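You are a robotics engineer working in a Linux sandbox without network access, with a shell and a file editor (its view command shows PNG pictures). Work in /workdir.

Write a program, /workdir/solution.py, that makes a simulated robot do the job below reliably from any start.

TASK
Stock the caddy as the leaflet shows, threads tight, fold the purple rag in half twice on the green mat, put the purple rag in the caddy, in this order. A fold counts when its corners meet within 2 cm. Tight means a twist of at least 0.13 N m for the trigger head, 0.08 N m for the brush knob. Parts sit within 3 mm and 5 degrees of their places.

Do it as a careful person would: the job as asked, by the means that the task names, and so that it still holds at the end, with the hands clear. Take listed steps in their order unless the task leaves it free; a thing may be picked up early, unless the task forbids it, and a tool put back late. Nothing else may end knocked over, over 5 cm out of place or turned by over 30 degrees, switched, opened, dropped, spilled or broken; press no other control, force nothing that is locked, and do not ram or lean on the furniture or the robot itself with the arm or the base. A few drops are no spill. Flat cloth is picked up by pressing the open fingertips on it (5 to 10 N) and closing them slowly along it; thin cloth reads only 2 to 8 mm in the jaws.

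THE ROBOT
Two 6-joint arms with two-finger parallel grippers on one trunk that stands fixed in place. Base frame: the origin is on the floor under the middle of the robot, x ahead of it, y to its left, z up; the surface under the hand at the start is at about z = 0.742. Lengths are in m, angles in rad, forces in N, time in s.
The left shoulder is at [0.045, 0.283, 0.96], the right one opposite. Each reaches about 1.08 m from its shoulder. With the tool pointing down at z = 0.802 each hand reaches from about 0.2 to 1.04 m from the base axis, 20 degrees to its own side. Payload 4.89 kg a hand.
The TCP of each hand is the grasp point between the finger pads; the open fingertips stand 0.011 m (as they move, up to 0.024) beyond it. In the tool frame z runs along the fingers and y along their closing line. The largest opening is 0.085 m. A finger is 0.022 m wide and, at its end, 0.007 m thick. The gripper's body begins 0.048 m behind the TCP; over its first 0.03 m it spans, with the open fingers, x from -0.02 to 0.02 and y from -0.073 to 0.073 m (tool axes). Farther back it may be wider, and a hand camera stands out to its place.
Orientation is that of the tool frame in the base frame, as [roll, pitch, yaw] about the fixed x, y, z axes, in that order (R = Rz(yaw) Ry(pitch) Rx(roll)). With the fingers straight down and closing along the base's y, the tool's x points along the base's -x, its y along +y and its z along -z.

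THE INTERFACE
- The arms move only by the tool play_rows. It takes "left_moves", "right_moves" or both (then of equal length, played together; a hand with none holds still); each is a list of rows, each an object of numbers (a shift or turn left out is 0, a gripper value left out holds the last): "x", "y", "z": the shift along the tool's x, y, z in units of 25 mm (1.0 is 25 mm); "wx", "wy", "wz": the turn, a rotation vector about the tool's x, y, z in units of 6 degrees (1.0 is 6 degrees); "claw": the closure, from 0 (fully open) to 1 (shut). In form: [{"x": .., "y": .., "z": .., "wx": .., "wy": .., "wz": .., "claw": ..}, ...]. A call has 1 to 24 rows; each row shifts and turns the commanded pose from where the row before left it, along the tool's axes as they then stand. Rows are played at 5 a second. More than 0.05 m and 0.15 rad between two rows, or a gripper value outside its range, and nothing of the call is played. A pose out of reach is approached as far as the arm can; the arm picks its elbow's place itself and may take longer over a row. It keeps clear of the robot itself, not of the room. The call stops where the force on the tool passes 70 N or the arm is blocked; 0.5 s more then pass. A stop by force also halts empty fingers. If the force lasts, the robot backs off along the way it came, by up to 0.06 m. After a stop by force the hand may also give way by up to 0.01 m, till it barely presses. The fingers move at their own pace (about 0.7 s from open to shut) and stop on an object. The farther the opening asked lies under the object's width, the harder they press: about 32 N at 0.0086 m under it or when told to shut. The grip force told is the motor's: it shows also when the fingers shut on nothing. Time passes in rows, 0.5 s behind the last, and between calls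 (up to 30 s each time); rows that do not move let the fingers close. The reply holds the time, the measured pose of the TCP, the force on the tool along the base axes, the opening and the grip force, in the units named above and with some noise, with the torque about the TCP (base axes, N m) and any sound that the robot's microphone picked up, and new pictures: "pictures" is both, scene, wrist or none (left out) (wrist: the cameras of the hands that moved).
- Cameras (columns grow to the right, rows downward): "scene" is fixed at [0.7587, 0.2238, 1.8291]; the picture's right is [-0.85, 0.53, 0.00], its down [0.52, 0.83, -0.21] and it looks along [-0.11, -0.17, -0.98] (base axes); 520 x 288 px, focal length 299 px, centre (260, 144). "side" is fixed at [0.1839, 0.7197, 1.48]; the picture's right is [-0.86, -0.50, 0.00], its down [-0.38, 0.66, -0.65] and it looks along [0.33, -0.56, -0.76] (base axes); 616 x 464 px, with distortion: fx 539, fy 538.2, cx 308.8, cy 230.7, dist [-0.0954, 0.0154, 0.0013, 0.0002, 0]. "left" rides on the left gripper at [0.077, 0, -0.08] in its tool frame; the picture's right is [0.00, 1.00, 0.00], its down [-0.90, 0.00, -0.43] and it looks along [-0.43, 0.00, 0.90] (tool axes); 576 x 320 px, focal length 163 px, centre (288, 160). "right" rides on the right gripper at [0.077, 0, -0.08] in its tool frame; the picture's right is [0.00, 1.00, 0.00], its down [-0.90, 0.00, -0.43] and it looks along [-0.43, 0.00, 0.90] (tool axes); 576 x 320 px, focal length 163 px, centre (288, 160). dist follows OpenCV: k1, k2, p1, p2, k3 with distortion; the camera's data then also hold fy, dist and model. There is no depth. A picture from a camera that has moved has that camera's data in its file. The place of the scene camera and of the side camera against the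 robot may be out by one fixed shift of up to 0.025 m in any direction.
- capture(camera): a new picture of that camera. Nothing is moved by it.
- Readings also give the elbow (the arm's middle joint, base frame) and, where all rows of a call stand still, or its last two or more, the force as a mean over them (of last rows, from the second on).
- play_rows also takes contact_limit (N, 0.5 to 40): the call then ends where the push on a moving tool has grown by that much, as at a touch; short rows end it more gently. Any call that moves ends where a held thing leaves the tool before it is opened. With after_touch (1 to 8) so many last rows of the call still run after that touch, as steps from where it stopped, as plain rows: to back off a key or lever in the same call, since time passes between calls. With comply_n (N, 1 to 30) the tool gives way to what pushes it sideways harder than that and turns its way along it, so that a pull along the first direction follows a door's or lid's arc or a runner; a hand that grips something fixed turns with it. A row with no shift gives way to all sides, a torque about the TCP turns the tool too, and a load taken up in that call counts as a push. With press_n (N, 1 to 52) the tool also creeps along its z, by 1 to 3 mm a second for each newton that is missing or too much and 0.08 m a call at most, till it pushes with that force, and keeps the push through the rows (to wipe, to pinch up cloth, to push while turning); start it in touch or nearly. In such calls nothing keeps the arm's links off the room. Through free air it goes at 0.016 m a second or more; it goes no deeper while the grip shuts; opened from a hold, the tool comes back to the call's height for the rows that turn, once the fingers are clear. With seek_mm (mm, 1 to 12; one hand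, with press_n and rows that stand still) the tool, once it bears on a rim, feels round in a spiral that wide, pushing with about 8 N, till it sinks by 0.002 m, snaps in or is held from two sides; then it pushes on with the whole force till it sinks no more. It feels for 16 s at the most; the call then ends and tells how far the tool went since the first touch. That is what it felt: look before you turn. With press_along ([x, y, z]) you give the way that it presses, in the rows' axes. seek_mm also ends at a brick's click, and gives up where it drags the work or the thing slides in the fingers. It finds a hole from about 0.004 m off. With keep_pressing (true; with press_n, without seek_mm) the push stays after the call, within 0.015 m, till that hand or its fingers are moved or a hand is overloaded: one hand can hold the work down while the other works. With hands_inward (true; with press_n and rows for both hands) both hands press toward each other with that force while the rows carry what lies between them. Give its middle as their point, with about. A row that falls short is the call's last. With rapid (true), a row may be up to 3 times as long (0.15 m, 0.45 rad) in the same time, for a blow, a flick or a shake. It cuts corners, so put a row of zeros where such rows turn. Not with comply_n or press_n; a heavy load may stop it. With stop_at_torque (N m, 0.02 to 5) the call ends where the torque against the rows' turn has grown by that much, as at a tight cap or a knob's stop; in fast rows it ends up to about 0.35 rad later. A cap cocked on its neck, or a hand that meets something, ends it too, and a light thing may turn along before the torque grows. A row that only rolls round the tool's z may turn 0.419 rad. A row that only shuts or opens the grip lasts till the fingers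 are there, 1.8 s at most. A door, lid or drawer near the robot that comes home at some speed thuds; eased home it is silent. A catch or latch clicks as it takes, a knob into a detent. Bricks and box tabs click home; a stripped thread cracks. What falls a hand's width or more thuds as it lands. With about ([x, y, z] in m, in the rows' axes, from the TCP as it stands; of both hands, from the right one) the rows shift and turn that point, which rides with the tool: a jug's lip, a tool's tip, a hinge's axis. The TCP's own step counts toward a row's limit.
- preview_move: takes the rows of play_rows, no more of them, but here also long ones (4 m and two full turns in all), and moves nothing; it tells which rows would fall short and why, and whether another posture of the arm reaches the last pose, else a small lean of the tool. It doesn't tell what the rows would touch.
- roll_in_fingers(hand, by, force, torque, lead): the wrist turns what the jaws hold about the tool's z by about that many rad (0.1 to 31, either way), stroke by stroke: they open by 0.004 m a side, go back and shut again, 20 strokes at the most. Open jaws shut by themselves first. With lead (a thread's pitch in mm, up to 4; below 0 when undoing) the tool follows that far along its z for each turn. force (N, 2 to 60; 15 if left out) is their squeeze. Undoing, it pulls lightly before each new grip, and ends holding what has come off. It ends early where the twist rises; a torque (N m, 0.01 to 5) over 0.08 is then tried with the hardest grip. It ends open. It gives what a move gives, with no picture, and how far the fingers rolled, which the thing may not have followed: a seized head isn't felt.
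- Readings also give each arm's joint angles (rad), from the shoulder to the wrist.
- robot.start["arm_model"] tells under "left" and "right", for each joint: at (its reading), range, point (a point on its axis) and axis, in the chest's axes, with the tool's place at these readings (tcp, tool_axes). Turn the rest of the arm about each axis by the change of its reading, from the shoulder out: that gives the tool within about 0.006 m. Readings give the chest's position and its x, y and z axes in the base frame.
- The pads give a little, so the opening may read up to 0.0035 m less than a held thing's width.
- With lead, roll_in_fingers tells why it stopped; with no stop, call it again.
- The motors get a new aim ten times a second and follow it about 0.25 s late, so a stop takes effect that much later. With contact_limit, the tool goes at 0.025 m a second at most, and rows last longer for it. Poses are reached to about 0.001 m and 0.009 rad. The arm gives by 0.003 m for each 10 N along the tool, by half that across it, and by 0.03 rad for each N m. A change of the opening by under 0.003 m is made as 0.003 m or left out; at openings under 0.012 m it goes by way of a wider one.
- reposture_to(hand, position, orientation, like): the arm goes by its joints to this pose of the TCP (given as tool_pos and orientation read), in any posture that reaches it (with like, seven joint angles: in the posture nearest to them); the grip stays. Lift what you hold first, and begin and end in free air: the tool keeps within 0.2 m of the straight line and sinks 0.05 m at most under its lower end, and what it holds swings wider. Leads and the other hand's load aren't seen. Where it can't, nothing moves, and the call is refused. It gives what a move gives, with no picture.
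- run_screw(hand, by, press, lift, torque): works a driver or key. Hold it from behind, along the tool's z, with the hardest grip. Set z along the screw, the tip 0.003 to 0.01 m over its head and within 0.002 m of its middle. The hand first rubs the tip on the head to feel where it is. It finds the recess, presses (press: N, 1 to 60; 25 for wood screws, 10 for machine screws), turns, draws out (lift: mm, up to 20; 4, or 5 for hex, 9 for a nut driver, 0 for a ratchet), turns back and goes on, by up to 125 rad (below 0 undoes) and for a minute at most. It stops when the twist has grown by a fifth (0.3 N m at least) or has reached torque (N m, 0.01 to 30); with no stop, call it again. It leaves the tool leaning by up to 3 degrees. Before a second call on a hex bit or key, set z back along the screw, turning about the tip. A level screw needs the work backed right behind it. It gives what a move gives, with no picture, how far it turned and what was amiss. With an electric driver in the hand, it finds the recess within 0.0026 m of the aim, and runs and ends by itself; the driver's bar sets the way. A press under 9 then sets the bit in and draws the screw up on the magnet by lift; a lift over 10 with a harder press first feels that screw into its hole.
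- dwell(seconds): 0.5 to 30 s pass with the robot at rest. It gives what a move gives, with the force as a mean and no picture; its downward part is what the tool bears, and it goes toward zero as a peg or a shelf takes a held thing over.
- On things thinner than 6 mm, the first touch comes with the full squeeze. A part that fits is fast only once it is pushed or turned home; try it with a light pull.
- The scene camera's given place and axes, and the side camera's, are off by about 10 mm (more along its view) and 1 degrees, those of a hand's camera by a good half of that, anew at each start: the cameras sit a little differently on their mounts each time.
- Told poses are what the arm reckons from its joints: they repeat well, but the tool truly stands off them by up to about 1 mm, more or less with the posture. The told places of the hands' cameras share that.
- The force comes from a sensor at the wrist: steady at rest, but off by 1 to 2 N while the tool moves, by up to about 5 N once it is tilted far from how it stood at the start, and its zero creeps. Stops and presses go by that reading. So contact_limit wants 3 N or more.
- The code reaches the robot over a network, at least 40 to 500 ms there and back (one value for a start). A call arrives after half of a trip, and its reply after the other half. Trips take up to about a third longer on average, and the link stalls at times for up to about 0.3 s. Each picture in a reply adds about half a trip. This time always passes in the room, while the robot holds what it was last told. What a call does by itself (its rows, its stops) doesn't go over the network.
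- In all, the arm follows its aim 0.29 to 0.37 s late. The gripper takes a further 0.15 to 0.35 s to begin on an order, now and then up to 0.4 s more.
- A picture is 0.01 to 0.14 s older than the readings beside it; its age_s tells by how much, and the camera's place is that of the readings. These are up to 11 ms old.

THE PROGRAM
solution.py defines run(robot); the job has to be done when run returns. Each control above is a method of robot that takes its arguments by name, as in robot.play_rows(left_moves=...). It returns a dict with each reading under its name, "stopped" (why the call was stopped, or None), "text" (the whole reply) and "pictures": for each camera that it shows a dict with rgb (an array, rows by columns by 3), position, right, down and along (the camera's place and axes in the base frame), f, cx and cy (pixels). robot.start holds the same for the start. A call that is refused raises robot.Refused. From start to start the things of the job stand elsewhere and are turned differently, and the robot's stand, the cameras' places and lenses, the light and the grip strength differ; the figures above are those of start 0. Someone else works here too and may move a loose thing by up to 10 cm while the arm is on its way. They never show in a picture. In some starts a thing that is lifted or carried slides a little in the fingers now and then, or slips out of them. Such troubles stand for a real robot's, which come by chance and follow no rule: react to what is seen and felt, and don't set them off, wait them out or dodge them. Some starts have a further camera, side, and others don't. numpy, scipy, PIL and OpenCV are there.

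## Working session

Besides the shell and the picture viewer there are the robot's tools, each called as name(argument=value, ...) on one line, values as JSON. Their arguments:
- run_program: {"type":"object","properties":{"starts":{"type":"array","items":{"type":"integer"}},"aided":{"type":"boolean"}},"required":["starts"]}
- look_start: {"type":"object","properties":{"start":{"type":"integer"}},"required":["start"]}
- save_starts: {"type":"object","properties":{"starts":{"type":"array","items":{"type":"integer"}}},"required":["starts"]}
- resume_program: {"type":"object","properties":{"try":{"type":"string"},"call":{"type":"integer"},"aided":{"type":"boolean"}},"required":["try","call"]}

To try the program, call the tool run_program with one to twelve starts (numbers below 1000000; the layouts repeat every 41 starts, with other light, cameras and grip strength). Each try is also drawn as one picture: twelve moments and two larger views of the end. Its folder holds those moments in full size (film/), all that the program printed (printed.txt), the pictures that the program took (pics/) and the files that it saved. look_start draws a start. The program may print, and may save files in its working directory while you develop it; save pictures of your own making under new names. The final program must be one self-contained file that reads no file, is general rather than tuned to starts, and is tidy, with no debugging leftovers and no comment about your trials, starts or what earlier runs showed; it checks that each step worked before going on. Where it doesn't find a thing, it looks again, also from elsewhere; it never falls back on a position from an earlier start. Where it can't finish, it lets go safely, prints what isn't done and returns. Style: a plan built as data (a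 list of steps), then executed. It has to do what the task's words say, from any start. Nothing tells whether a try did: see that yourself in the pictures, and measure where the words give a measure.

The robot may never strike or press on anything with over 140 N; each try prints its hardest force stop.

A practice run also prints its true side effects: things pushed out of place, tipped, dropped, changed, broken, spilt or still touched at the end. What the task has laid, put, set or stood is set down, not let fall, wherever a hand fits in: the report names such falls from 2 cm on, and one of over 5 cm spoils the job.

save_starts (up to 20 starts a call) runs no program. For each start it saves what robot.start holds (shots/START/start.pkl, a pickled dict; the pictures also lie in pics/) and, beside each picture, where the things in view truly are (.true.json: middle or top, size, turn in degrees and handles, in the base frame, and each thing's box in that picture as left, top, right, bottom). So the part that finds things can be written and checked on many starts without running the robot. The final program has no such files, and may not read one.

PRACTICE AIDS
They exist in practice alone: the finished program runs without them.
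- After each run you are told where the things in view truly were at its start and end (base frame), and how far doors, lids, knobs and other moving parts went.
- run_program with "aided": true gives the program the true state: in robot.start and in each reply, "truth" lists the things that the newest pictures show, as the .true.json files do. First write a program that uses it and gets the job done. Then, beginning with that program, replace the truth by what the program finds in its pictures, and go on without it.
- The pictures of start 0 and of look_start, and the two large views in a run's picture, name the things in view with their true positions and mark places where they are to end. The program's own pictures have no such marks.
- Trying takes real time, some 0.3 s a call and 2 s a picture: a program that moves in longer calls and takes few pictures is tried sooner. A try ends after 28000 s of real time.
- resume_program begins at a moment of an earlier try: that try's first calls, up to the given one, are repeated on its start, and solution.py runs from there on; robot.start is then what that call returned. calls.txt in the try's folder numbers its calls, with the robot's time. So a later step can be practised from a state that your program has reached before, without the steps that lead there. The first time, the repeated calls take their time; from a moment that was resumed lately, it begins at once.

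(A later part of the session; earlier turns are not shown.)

```bash
cd /workdir; wc -l src/*.py dev/*.py; cat build.sh; cat dev/wrap.py
```

```text
    31 src/00_head.py
    97 src/10_geometry.py
   260 src/20_arm.py
   113 src/30_shapes.py
    34 src/35_models.py
   266 src/40_vision.py
   114 src/42_kinds.py
   259 src/45_find.py
   163 src/50_bench.py
   162 src/55_planner.py
   244 src/60_stock.py
   108 src/65_rag.py
   394 src/70_cloth.py
    52 src/90_main.py
    31 dev/aid.py
     1 dev/armmodel.py
    32 dev/base0.py
    19 dev/c1.py
    36 dev/c2.py
     8 dev/c3.py
     9 dev/c4.py
     9 dev/c5.py
   104 dev/cl.py
    19 dev/e1.py
    43 dev/e10.py
    24 dev/e2.py
    35 dev/e3.py
    34 dev/e4.py
    24 dev/e5.py
    35 dev/e6.py
    19 dev/e7.py
    33 dev/e8.py
    24 dev/e9.py
    80 dev/wrap.py
  2916 total
#!/bin/bash
# build.sh final | build.sh [extra dev files]
cd /workdir
if [ "$1" = final ]; then cat src/*.py | grep -v '#D$' > solution.py; else cat src/*.py "$@" dev/wrap.py > solution.py; fi
python -m py_compile solution.py && wc -l solution.py


# ---- development aids (not in the final program)
import pickle, time, traceback, os, re
np.set_printoptions(precision=3, suppress=True, linewidth=250)
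CAP=2700
class D: items=[]; T={}; bench=None; out=None; t0=time.time()
NAMES={'bottle':'square bottle','brush':'seat brush'}
def truth_error(name,s,R=None):
    t=D.T.get(NAMES.get(name,name))
    if t is None or 'centre' not in t: return ''
    e=(s.middle-t['centre'])*1000
    if name=='caddy': return 'err %s yaw %.1f'%(e[:2].round(1),wrap(math.degrees(s.pose.yaw)-t['yaw'],360))
    return 'err %s tilt %d/%d'%((e if R is None else e@R).round(1),math.degrees(s.pose.tilt),t['tilt'])
def trace(*a):
    if a[0]=='carry':
        c=a[1]; T0,T1=c.start@c.grip.pose,c.end@c.grip.pose
        a=('carry %s cost %.2f rank %d slant %d>%d home %s'%(c.arm.side,c.cost,c.grip.rank,180-math.degrees(T0.tilt),180-math.degrees(T1.tilt),c.home),c.start.p,c.end.p)
    elif a[0]=='in hand': arm=a[1]; a=(a[0],truth_error(arm.load.name,Sighting(arm.load.kind.shape,arm.held),arm.pose.R))
    elif a[0]=='rag':
        t=D.T.get('purple rag'); o=a[1]; a=('rag',)+((o.middle[:2],'area %.4f'%o.area) if o else ('NONE',))
        if t:
            C=np.array(t['own_corners']); a+=('open',t.get('lies_open'),'top %.0f'%((t['top_z']-TABLE)*1000),'d01,12,23,30,02,13',[int(1000*norm(C[i]-C[j])) for i,j in((0,1),(1,2),(2,3),(3,0),(0,2),(1,3))],'cz',((C[:,2]-TABLE)*1000).round())
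    elif a[0]=='pinch':
        arm,g=a[1:]; a=('  pinch',arm.side,'w %.1f'%(arm.opening*1000),'dz %.1f'%((arm.pose.p[2]-g.p[2])*1000),arm.force.round(1))
    elif a[0]=='drag':
        t=D.T.get('purple rag'); C=np.array(t['own_corners']) if t else np.zeros((1,3)); e=(C-a[3])[np.linalg.norm((C-a[3])[:,:2],axis=1).argmin()]
        a=('  drag %.0f %.0f'%(a[1]*1000,a[2]*1000),'true-seen',(e[:2]*1000).round())
    elif a[0] in('spread','fold','stow'):
        a=(*a[:-1],' '.join('%s tw%d lean%d c%.1f at %s'%(g.arm.side,math.degrees(g.twist),round(180-math.degrees(g.poses[0].tilt)),g.cost,g.poses[0].p[:2]) for g in a[-1]) if a[-1] else 'NONE')
    print('%4.0f #%d v%d'%(D.bench.body.readings['clock'],D.calls,len(D.items)-1),*a,file=D.out,flush=True)
def dev_begin(bench):
    D.bench=bench; D.out=open('dev.txt','w'); D.calls=0; D.items=[]; D.T={}; D.t0=time.time()
    def truths(r):
        for t in r.get('truth') or []: D.T[t['name']+('_top' if 'top' in t else '')]=t
    truths(bench.body.robot.start)
    call=Body.call
    def logged(self,name,**k):
        if time.time()-D.t0>CAP or D.calls>2500: raise RuntimeError('dev cap')
        r=call(self,name,**k); D.calls+=1; truths(r)
        if r.get('stopped') and not any(x in r['stopped'] for x in ('torque grew','changed by as much')): trace('STOPPED',r['stopped'])
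        for l in r['text'].split('\n'):
            if 'sound' in l.lower() or 'heard' in l.lower(): trace('SOUND',l[:150])
        if name=='capture':
            arm=getattr(self,k['camera']); pic=dict(r['pictures'][arm.side]); pic['jpg']=cv2.imencode('.png',pic.pop('rgb'))[1]
            D.items.append(dict(tag=getattr(D,'tag',''),side=arm.side,pic=pic,readings={k:v for k,v in self.readings.items() if k.startswith(SIDES)},truth=dict(D.T),call=D.calls,
                mount=(arm.mount.p,arm.mount.R),load=arm.load and arm.load.kind and (arm.load.name,arm.load.pose.p,arm.load.pose.R),things={k.name:(s.pose.p,s.pose.R) for k,s in bench.things.items()},mat=bench.mat and (bench.mat.p,bench.mat.R)))
        return r
    Body.call=logged
    rec=Bench.recognise
    def recognise(self,views,kind):
        s=rec(self,views,kind); trace('  found',kind.name,'n%d merit %.2f'%(len(views),s.merit),s.middle,'tilt %d'%math.degrees(s.pose.tilt),truth_error(kind.name,s)); return s
    Bench.recognise=recognise
    ref=refine
    def refine2(views,kind,pose,others=(),reaches=(3,2,1.5,1.5),play=ANY_WAY):
        s=ref(views,kind,pose,others,reaches,play)
        if len(views)==1 or play is IN_SEAT: trace('  check',kind.name,'n%d merit %.2f score %.2f/%d gap %.1f'%(len(views),s.merit,s.score,s.seen,kind.gap(s.pose,pose)*1000),(s.drift()[:3]*1000).round(1),truth_error(kind.name,s))
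        return s
    globals()['refine']=refine2
GO_ON=True
main_carry=carry_out
def carry_out(bench,plan):
    if not GO_ON: return main_carry(bench,plan)
    global ATTEMPTS
    left=[]; ATTEMPTS=4
    for step in plan[:9]:
        if left and time.time()-D.t0>1500: left.append(step); continue
        if main_carry(bench,[step]):
            left.append(step); ATTEMPTS=2
            try: free_hands(bench)
            except Trouble: pass
    trace('STOCKED real %.0f'%(time.time()-D.t0)); ATTEMPTS=5
    return left+main_carry(bench,plan[9:])
main_run=run
def run(robot):
    try: main_run(robot)
    except Exception: print(traceback.format_exc()[-900:]); trace(traceback.format_exc())
    finally:
        trace('END real %.0f cpu %.0f'%(time.time()-D.t0,time.process_time()))
        pickle.dump(dict(start={k:v for k,v in robot.start.items()},items=D.items,clutter=D.bench.clutter),open('log.pkl','wb'))
```

```bash
cd /workdir; cat src/70_cloth.py
```

```text
# ---------------------------------------------------------------- handling cloth

FINGERTIPS = 0.024
LEANS = np.radians(sorted(range(-30, 31, 5), key=abs))
HALF_TURNS = (0.0, math.pi)
ANY_TURN = np.radians([0, 180, 45, -45, 90, -90, 135, -135])


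def tips(point, facing, wrist=UP):
    """The pose of the fingertips at a point, with the camera looking along facing and the wrist in this direction from them."""
    return Pose(point, swing(UP, unit(wrist)) @ fingers_down(bearing(facing)))


@dataclass
class Gesture:
    """A way for the fingertips of one hand, as tool poses, and how awkward it is.

    All along it the hand is turned about the fingers by the same twist.
    """
    cost: float
    arm: Arm
    twist: float
    poses: list


class ClothRoom(Room):
    """The room round the hands once nothing stands on the mat but the known things, and the rag as last seen."""

    def __init__(self, bench):
        super().__init__(bench)
        self.rag = bench.rag
        self.clutter = self.clutter[MAT.depth(self.mat.local(self.clutter) * [1, 1, 0]) > 0.015]

    def poised(self, arm, tip, opening):
        """The tool with its fingertips at this pose, leaning about the closing line as little as reach and room allow: (lean, pose)."""
        for lean in LEANS:
            pose = tip @ Pose([np.clip(0.04 * lean, -0.009, 0.009), 0, 0], turn([0, lean, 0])) @ Pose(-FINGERTIPS * UP)
            lowest = min(pose(solid.vertices)[:, 2].min() for solid in gripper_shape(opening).solids[4:])
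            if arm.kin.reaches(pose, 0.012) and self.admits(arm, pose, 0.03) and lowest > TABLE + 0.025:
                known, clutter = self.gaps(pose.raised(0.005), opening)
                if known.min() > 0.004 and clutter.min() > 0:
                    return abs(lean), pose
        return math.inf, None

    def gestures(self, arm, way, opening, twists=HALF_TURNS, layers=0):
        """The gestures by which this arm can go this way; with layers, it begins by taking so many at the rag's edge."""
        found = []
        for twist in twists:
            first, *further = (tip @ Pose(R=yawed(twist)) for tip in way)
            leans, poses = [], []
            for tip in (self.rag.bite(first, opening, layers) if layers else first, *further):
                lean, pose = self.poised(arm, tip, opening)
                if not pose or poses and abs(arm.kin.solve(pose)[1] - arm.kin.solve(poses[-1])[1]) > math.pi:
                    break
                leans.append(lean), poses.append(pose)
            else:
                cost = 2 * leans[0] + max(leans) + 0.15 * (twist != 0) + 0.4 * abs(math.sin(twist))
                found.append(Gesture(cost, arm, twist, poses))
        return found

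    def together(self, ways, opening, twists=HALF_TURNS, layers=0):
        """The easiest gestures for these ways, one for each arm, that keep the hands apart; None if there are none."""
        def apart(a, b):
            hand = gripper_shape(opening)
            return all(hand.depth(p.local(q(hand.surface[::3]))).min() > 0.03 for p, q in zip(a.poses, b.poses))

        choices = itertools.product(*(self.gestures(arm, way, opening, twists, layers) for arm, way in ways.items()))
        choices = sorted(choices, key=awkwardness)
        return next((choice for choice in choices if len(choice) == 1 or apart(*choice)), None)


def awkwardness(gestures):
    return sum(gesture.cost for gesture in gestures) if gestures else math.inf


def perform(body, gestures, first=0, last=None, step=0.02):
    """Go through a stretch of these gestures together."""
    if not body.move({gesture.arm: gesture.poses[first:last] for gesture in gestures}, step=step):
        raise Trouble(f"a hand was stopped with the rag ({body.readings['stopped']})")


def pinch(body, gestures, opening, force=7, least=0.0012):
    """Come down where these gestures begin, press the open fingertips on the cloth, and close them slowly along it."""
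    goals, claw = {gesture.arm: gesture.poses[0] for gesture in gestures}, 1 - opening / FULL_OPENING
    body.park(*(arm for arm in body.arms if arm not in goals))
    body.play({arm: [{"claw": claw}] for arm in goals})
    body.travel({arm: goal.raised(0.028) for arm, goal in goals.items()})
    for arm, goal in goals.items():
        arm.move(goal.raised(-0.008), step=0.004, contact_limit=4)
        closures = [claw, *np.linspace(claw, 1, 8), 1.0, 1.0]
        arm.play([{"claw": float(closure)} for closure in closures], press_n=force, press_along=(-arm.pose.R[2]).tolist())
        trace("pinch", arm, goal)  #D
        if arm.opening < least:
            release(body, list(goals), opening)
            raise Trouble(f"the {arm.side} hand didn't get hold of the rag")
        arm.load = Load("rag", 0.0006)


def release(body, arms, opening):
    """Open these hands, and draw the fingers back along themselves."""
    for arm in arms:
        arm.load = None
    body.play({arm: [{"claw": 1 - opening / FULL_OPENING}] for arm in arms})
    body.move({arm: [arm.kin.pulled_in(arm.pose.shifted(-0.05 * arm.pose.axis))] for arm in arms}, step=0.015)


def laying(place, side):
    """The way of the hand that holds the hanging rag by its left (side 1) or right (-1) corner, and lays it down along a place's x."""
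    return [place @ tips(np.array([ahead, 0.125 * side, height]), -(side or 1) * LEFT)
            for ahead, height in ((-0.155, 0.31), (-0.175, 0.275), (-0.135, 0.25), (-0.007, 0.131), (0.12, 0.012))]


def drape(bench, arm):
    """Lay the rag out on the mat from wherever one hand holds it; a second hand lets go first."""
    body, other = bench.body, bench.body.other(arm)
    if other.load:
        release(body, [other], 0.03)
    if arm.pose.p[2] > TABLE + 0.07:
        body.park(other)
        way = laying(work_place(bench), 0)
        gestures = ClothRoom(bench).together({arm: [way[0].raised(0.06), *way[2:]]}, 0.035, ANY_TURN)
        if gestures:
            arm.travel(gestures[0].poses[0])
            perform(body, gestures)
        else:
            arm.move(arm.pose.at_height(TABLE + 0.04), step=0.005, contact_limit=5)
    release(body, [arm], 0.035)


def work_place(bench):
    """The place and turn on the mat at which the rag is easiest to lay out and to fold."""
    room, body, (width, length) = ClothRoom(bench), bench.body, RAG_SIDES
    rated = [(9.0, bench.mat.shifted(-0.28 * LEFT))]
    for yaw, aside in itertools.product(np.radians([0, 20, 40]), np.arange(-0.28, -0.03, 0.02)):
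        if yaw and min(cost for cost, _ in rated) < 0.3 + yaw:
            break
        nearest = MAT.vertices[:, 0].min() + 0.012 + (length * math.cos(yaw) + width * math.sin(yaw)) / 2
        place = bench.mat @ Pose([max(nearest, min(0.64 - bench.mat.p[0], 0.03)), aside, 0], yawed(yaw))
        flat, halved = (Outline(place(oblong(share * length + 0.016, width, 0, ((share - 1) * length / 2, 0)))) for share in (1, 0.5))
        free = np.linalg.norm(np.maximum(abs(place.local(room.known))[:, :2] - [length / 2, width / 2], 0), axis=1).min()
        if free > 0.02 and MAT.depth(bench.mat.local(flat.points)).max() < MM:
            cost = awkwardness(room.together({body.left: laying(place, 1)[::2], body.right: laying(place, -1)[::2]}, 0.035))
            for fold, room.rag in ((FIRST_FOLD, flat), (SECOND_FOLD, halved)):
                cost += awkwardness(fold.choose(room, body, -place.R[:, 0])[0])
            rated.append((cost + 0.002 / free + 0.2 * abs(place.p[1]) + yaw / 2, place))
    return min(rated, key=lambda item: item[0])[1]


def lies_folded(bench, rag, times):
    """Whether the rag lies flat on the mat or, if it has been folded so many times, with its layers edge on edge."""
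    if times > len(bench.folds) or MAT.depth(bench.mat.local(rag.points)).max() > 0.012:
        return False
    if not times:
        return any(rag.measures(AHEAD, size, 0.014, (0.014, 0.014)) for size in (RAG_SIDES, RAG_SIDES[::-1]))
    toward, size = bench.folds[times - 1]
    return rag.measures(toward, size, 0.012, (0.011, 0.013))


class RagStep:
    """A step with the rag; after a trouble it begins with empty hands, and with the caddy seen afresh."""

    def recover(self, bench):
        free_hands(bench)
        bench.see_caddy(bench.things[caddy].middle)


class Spread(RagStep):
    """Lay the rag out flat: take both ends of one side, let it hang, pull that side taut, and draw it down over the mat."""

    def __str__(self):
        return "spread the rag on the mat"

    def do(self, bench):
        rag, bench.folds = look_at_rag(bench), []
        for _ in range(3):
            room = ClothRoom(bench)
            if lies_folded(bench, rag, 0) and FIRST_FOLD.choose(room, bench.body, -AHEAD)[0]:
                return
            place = work_place(bench)
            gestures = self.choose(bench, room, rag, place)
            trace("spread", place.p, place.yaw, gestures)  #D
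            if gestures:
                self.lay_out(bench, gestures, place.R[:, 1])
            elif not self.draw_near(bench, room, rag, bench.mat([-0.13, bench.mat.local(place.p)[1] - 0.03, 0])):
                self.shake_out(bench, room, rag)
            bench.rag = Outline(place(oblong(*RAG_SIDES, 0)))
            rag = look_at_rag(bench)
        if not lies_folded(bench, rag, 0):
            raise Trouble("the rag doesn't lie flat")

    def choose(self, bench, room, rag, place):
        """The gestures for the likeliest side that both hands can get at; grips that were tried before count against it."""
        rated, left = [], place.R[:, 1]
        for likelihood, ends in sorted(rag.hems(), key=lambda hem: -hem[0])[:5]:
            ends.sort(key=lambda end: -end[0] @ (LEFT + 0.3 * AHEAD))
            ways = {}
            for arm, side, (point, along) in zip(bench.body.arms, (1, -1), ends):
                lay = laying(place, side)
                hang = lay[0].shifted(-side * 0.025 * left)
                halfway = tips((point + hang.p) / 2 + 0.07 * UP, along - 1.05 * side * left)
                ways[arm] = [tips(point, along), tips(point + 0.05 * UP, along), halfway, hang, *lay]
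            gestures = room.together(ways, 0.038, ANY_TURN, 1)
            tried = sum(norm(miss.p - point) < 0.04 for miss in bench.misses for point, _ in ends)
            rated += [(likelihood - 0.4 * awkwardness(gestures) - 0.2 * tried, gestures)] if gestures else []
            trace("   hem %.2f" % likelihood, ends[0][0][:2], ends[1][0][:2], awkwardness(gestures), tried)  #D
        rating, gestures = max(rated, key=lambda item: item[0], default=(0, None))
        return gestures if rating > 2.2 else None

    def lay_out(self, bench, gestures, left):
        body = bench.body
        bench.misses += [gesture.poses[0] for gesture in gestures]
        pinch(body, gestures, 0.038)
        perform(body, gestures, 1, 2)
        perform(body, gestures, 2, 4, step=0.03)
        body.play({arm: [{"x": 0.0}] * 3 for arm in body.arms})
        body.move({arm: [arm.pose.shifted(side * 0.06 * left)] for arm, side in zip(body.arms, (1, -1))}, step=0.004, contact_limit=3)
        for gesture, side in zip(gestures, (1, -1)):
            slack = (gesture.arm.pose.p - gesture.poses[4].p) @ left - side * 0.003
            gesture.poses = [gesture.arm.kin.pulled_in(pose.shifted(slack * left)) for pose in gesture.poses]
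            trace("   slack", round(slack * 1000))  #D
        perform(body, gestures, 5)
        release(body, body.arms, 0.034)

    def draw_near(self, bench, room, rag, goal):
        """Slide a rag that lies on the mat far from the goal there, by its nearer half; tells whether it did."""
        start = rag.middle + 0.025 * unit(goal - rag.middle)
        if norm(start - goal) < 0.11 or floor_under(start, bench.others()) > TABLE:
            return False
        way = [tips(point, np.cross(UP, goal - start)) for point in (start, start + 0.015 * UP, goal + 0.012 * UP)]
        gestures = min((room.together({arm: way}, 0.05, ANY_TURN) for arm in bench.body.arms), key=awkwardness)
        if gestures:
            pinch(bench.body, gestures, 0.05)
            perform(bench.body, gestures, 1)
            release(bench.body, [gestures[0].arm], 0.05)
        return bool(gestures)

    def shake_out(self, bench, room, rag):
        """Lift the rag by one hand, near its edge, and lay it down anew."""
        random = np.random.default_rng(len(bench.misses))
        for point in sorted(rag.points[::15], key=lambda point: random.normal(0, 0.02) - norm(point - rag.middle)):
            inward = unit(rag.middle - point)
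            point = (point + 0.025 * inward) * [1, 1, 0] + UP * floor_under(point, bench.others())
            way = [tips(point + height * UP, inward) for height in (0, 0.06, 0.15)]
            gestures = min((room.together({arm: way}, 0.04, ANY_TURN, 1) for arm in bench.body.arms), key=awkwardness)
            if gestures:
                bench.misses.append(gestures[0].poses[0])
                pinch(bench.body, gestures, 0.04)
                perform(bench.body, gestures, 1)
                return drape(bench, gestures[0].arm)
        raise Trouble("no hand can get at the rag")


@dataclass
class Fold(RagStep):
    """A fold in half: the first by both hands toward the robot, the second by one hand across it.

    The fingers take the edge this far from its free corner, with one of them just outside it. They let go short of the
    other edge and a little above it, since the cloth unrolls from them.
    """
    number: int
    opening: float
    inset: float
    short: float
    above: float
    let_go: float

    def __str__(self):
        return f"fold the rag the {('first', 'second')[self.number - 1]} time"

    def spot(self, rag, edge, side, inside):
        """A point by the corner between the edge and the side that face these directions."""
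        return rag.corner(edge, side) - edge * inside - side * self.inset

    def arc(self, start, end, toward, side):
        return [tips(start + (end - start) * (1 - math.cos(math.pi * t)) / 2 + UP * (0.085 * math.sin(math.pi * t) + self.above * t),
                     -side, UP + toward * math.tan(0.6 * t)) for t in np.linspace(0, 1, 13)]

    def choose(self, room, body, front):
        """The easiest gestures for this fold, its direction, and the side at which each hand works."""
        rated, rag, left = [], room.rag, np.cross(room.rag.axis(front), UP)
        if self.number == 1:
            options = [(toward, {body.left: np.cross(toward, UP), body.right: np.cross(UP, toward)}, 1 - toward @ front)
                       for toward in rag.axes if toward @ front > 0.5]
        else:
            options = [(toward, {arm: rag.axis(front)}, 0.3 * (toward @ left < 0) + 0.05 * (arm is body.left))
                       for toward in (left, -left) for arm in body.arms]
        for toward, sides, extra in options:
            ways = {arm: self.arc(self.spot(rag, -toward, side, 0.013), self.spot(rag, toward, side, self.short), toward, side)
                    for arm, side in sides.items()}
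            gestures = room.together(ways, self.opening, layers=self.number)
            rated.append((awkwardness(gestures) + extra, gestures, toward, sides))
        return min(rated, key=lambda item: item[0])[1:]

    def dragged(self, bench, rag, toward, sides):
        """How far the pinch has dragged the corners that the hands aim at, as seen from the way there."""
        now, across, drags = rag_outline(bench, [arm.look() for arm in sides], LAYER * self.number), np.cross(UP, toward), []
        for side in sides.values():
            before = rag.corner(toward, side)
            near = now.points[np.linalg.norm(now.points - before, axis=1) < 0.06] if now else []
            drags.append(Outline(near).corner(toward, side) - before if len(near) > 20 else -toward * self.opening / 2)
            trace("drag", drags[-1] @ toward, drags[-1] @ across, before + drags[-1])  #D
        aside = across * np.clip(np.mean(drags, 0) @ across, -0.015, 0.015)
        return [toward * np.clip(drag @ toward, -0.03, 0.005) + aside for drag in drags]

    def do(self, bench):
        body, rag = bench.body, look_at_rag(bench, self.number)
        if not lies_folded(bench, rag, self.number - 1):
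            raise Undone("the rag no longer lies ready")
        gestures, toward, sides = self.choose(ClothRoom(bench), body, bench.folds[0][0] if self.number > 1 else -AHEAD)
        trace("fold", toward, gestures)  #D
        if not gestures:
            raise Undone("the hands can't get at the rag's edge")
        bench.folds[self.number - 1:] = [(toward, rag.spans(toward).mean(1) * [0.5, 1])]
        pinch(body, gestures, self.opening)
        perform(body, gestures, 1, 7)
        for gesture, drag in zip(gestures, self.dragged(bench, rag, toward, sides)):
            gesture.poses[7:] = [pose.shifted(drag * min(1.0, (i + 1) / 4)) for i, pose in enumerate(gesture.poses[7:])]
        perform(body, gestures, 7)
        release(body, list(sides), self.let_go)
        bench.rag = Outline(rag.points + toward * RAG_SIDES.mean() / 4)
        if not lies_folded(bench, look_at_rag(bench, 2 ** self.number), self.number):
            raise Trouble("the corners don't meet")


FIRST_FOLD = Fold(1, opening=0.035, inset=0.012, short=0.03, above=0.014, let_go=0.025)
SECOND_FOLD = Fold(2, opening=0.043, inset=0.05, short=0.035, above=0.022, let_go=0.025)


@dataclass
class Stow(RagStep):
    """Carry the folded rag by all its open edges, and lay it in the tray, which has this middle and size in the caddy."""
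    middle: tuple
    size: tuple

    def __str__(self):
        return "put the rag in the caddy"

    def ways(self, bench, rag, turned):
        """The ways to take the rag up, and to lay it down with its open edges facing this direction."""
        front, edge = (rag.axis(toward) for toward, _ in bench.folds)
        start = rag.corner(edge, front) - 0.03 * front - 0.026 * edge
        taking = [tips(start - back * edge + height * UP, -front, UP + lean * edge) for back, height, lean in ((0, 0, 0), (0.03, 0.1, 0.21), (0.06, 0.19, 0.21))]
        spin = swing(edge, turned) if edge @ turned > -0.99 else yawed(bearing(turned) - bearing(edge))
        end = bench.things[caddy].pose(self.middle) + 0.037 * turned + 0.043 * spin @ front
        laying_in = [Pose(end - back * turned + height * UP, spin @ taking[-1].R) for back, height in ((0.11, 0.19), (0.11, 0.125), (0.07, 0.09), (0, 0.016))]
        return taking, laying_in

    def choose(self, bench, rag):
        room, rated = ClothRoom(bench), []
        for arm, quarter in itertools.product(bench.body.arms, range(4)):
            turned = heading(bench.things[caddy].pose.yaw + quarter * math.pi / 2)
            taking, laying_in = self.ways(bench, rag, turned)
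            for twist in HALF_TURNS:
                gestures = room.gestures(arm, taking, 0.063, [twist], 4) + room.gestures(arm, laying_in, 0.05, [twist])
                if len(gestures) == 2:
                    rolls = [arm.kin.solve(gesture.poses[0])[1] for gesture in gestures]
                    gap = min(next(room.gaps(pose, 0.05))[2:].min() for pose in gestures[1].poses)
                    rated.append((awkwardness(gestures) + 0.05 * abs(rolls[1] - rolls[0]) - 20 * gap + 0.5 * (quarter == 3), gestures))
        if not rated:
            raise Undone("no hand can carry the rag from there to the caddy")
        return min(rated, key=lambda item: item[0])[1]

    def holds_rag(self, bench):
        """Look into the caddy, and tell whether the rag lies folded in its tray."""
        views = bench.see_caddy(bench.things[caddy].pose(self.middle))
        rag = rag_outline(bench, views, self.middle[2] + 3 * LAYER)
        bench.rag = rag or bench.rag
        trace("rag", rag)  #D
        inside = rag and (abs(bench.things[caddy].pose.local(rag.points) - self.middle)[:, :2] < np.array(self.size) / 2 + 0.006).all()
        return bool(inside) and rag.measures(AHEAD, [RAG_SIDES.mean() / 2] * 2, 0.03, (0.025, 0.025), 0.85)

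    def do(self, bench):
        if self.holds_rag(bench):
            return
        body, rag = bench.body, look_at_rag(bench, 4)
        if not lies_folded(bench, rag, 2):
            raise Undone("the rag no longer lies folded")
        taking, laying_in = self.choose(bench, rag)
        trace("stow", [taking, laying_in])  #D
        arm, known = taking.arm, bench.things[caddy].pose
        pinch(body, [taking], 0.063, force=12, least=0.004)
        perform(body, [taking], 1)
        arm.load.hang = 0.15
        arm.travel(arm.kin.pulled_in(arm.aloft(laying_in.poses[0])))
        if bench.caddy_moved(arm.look()):
            moved = bench.things[caddy].pose @ known.inverse()
            laying_in.poses = [arm.kin.pulled_in(moved @ pose) for pose in laying_in.poses]
            arm.travel(arm.kin.pulled_in(arm.aloft(laying_in.poses[0])))
        perform(body, [laying_in])
        release(body, [arm], 0.05)
        if not self.holds_rag(bench):
            raise Trouble("the rag doesn't lie folded in the caddy")
```

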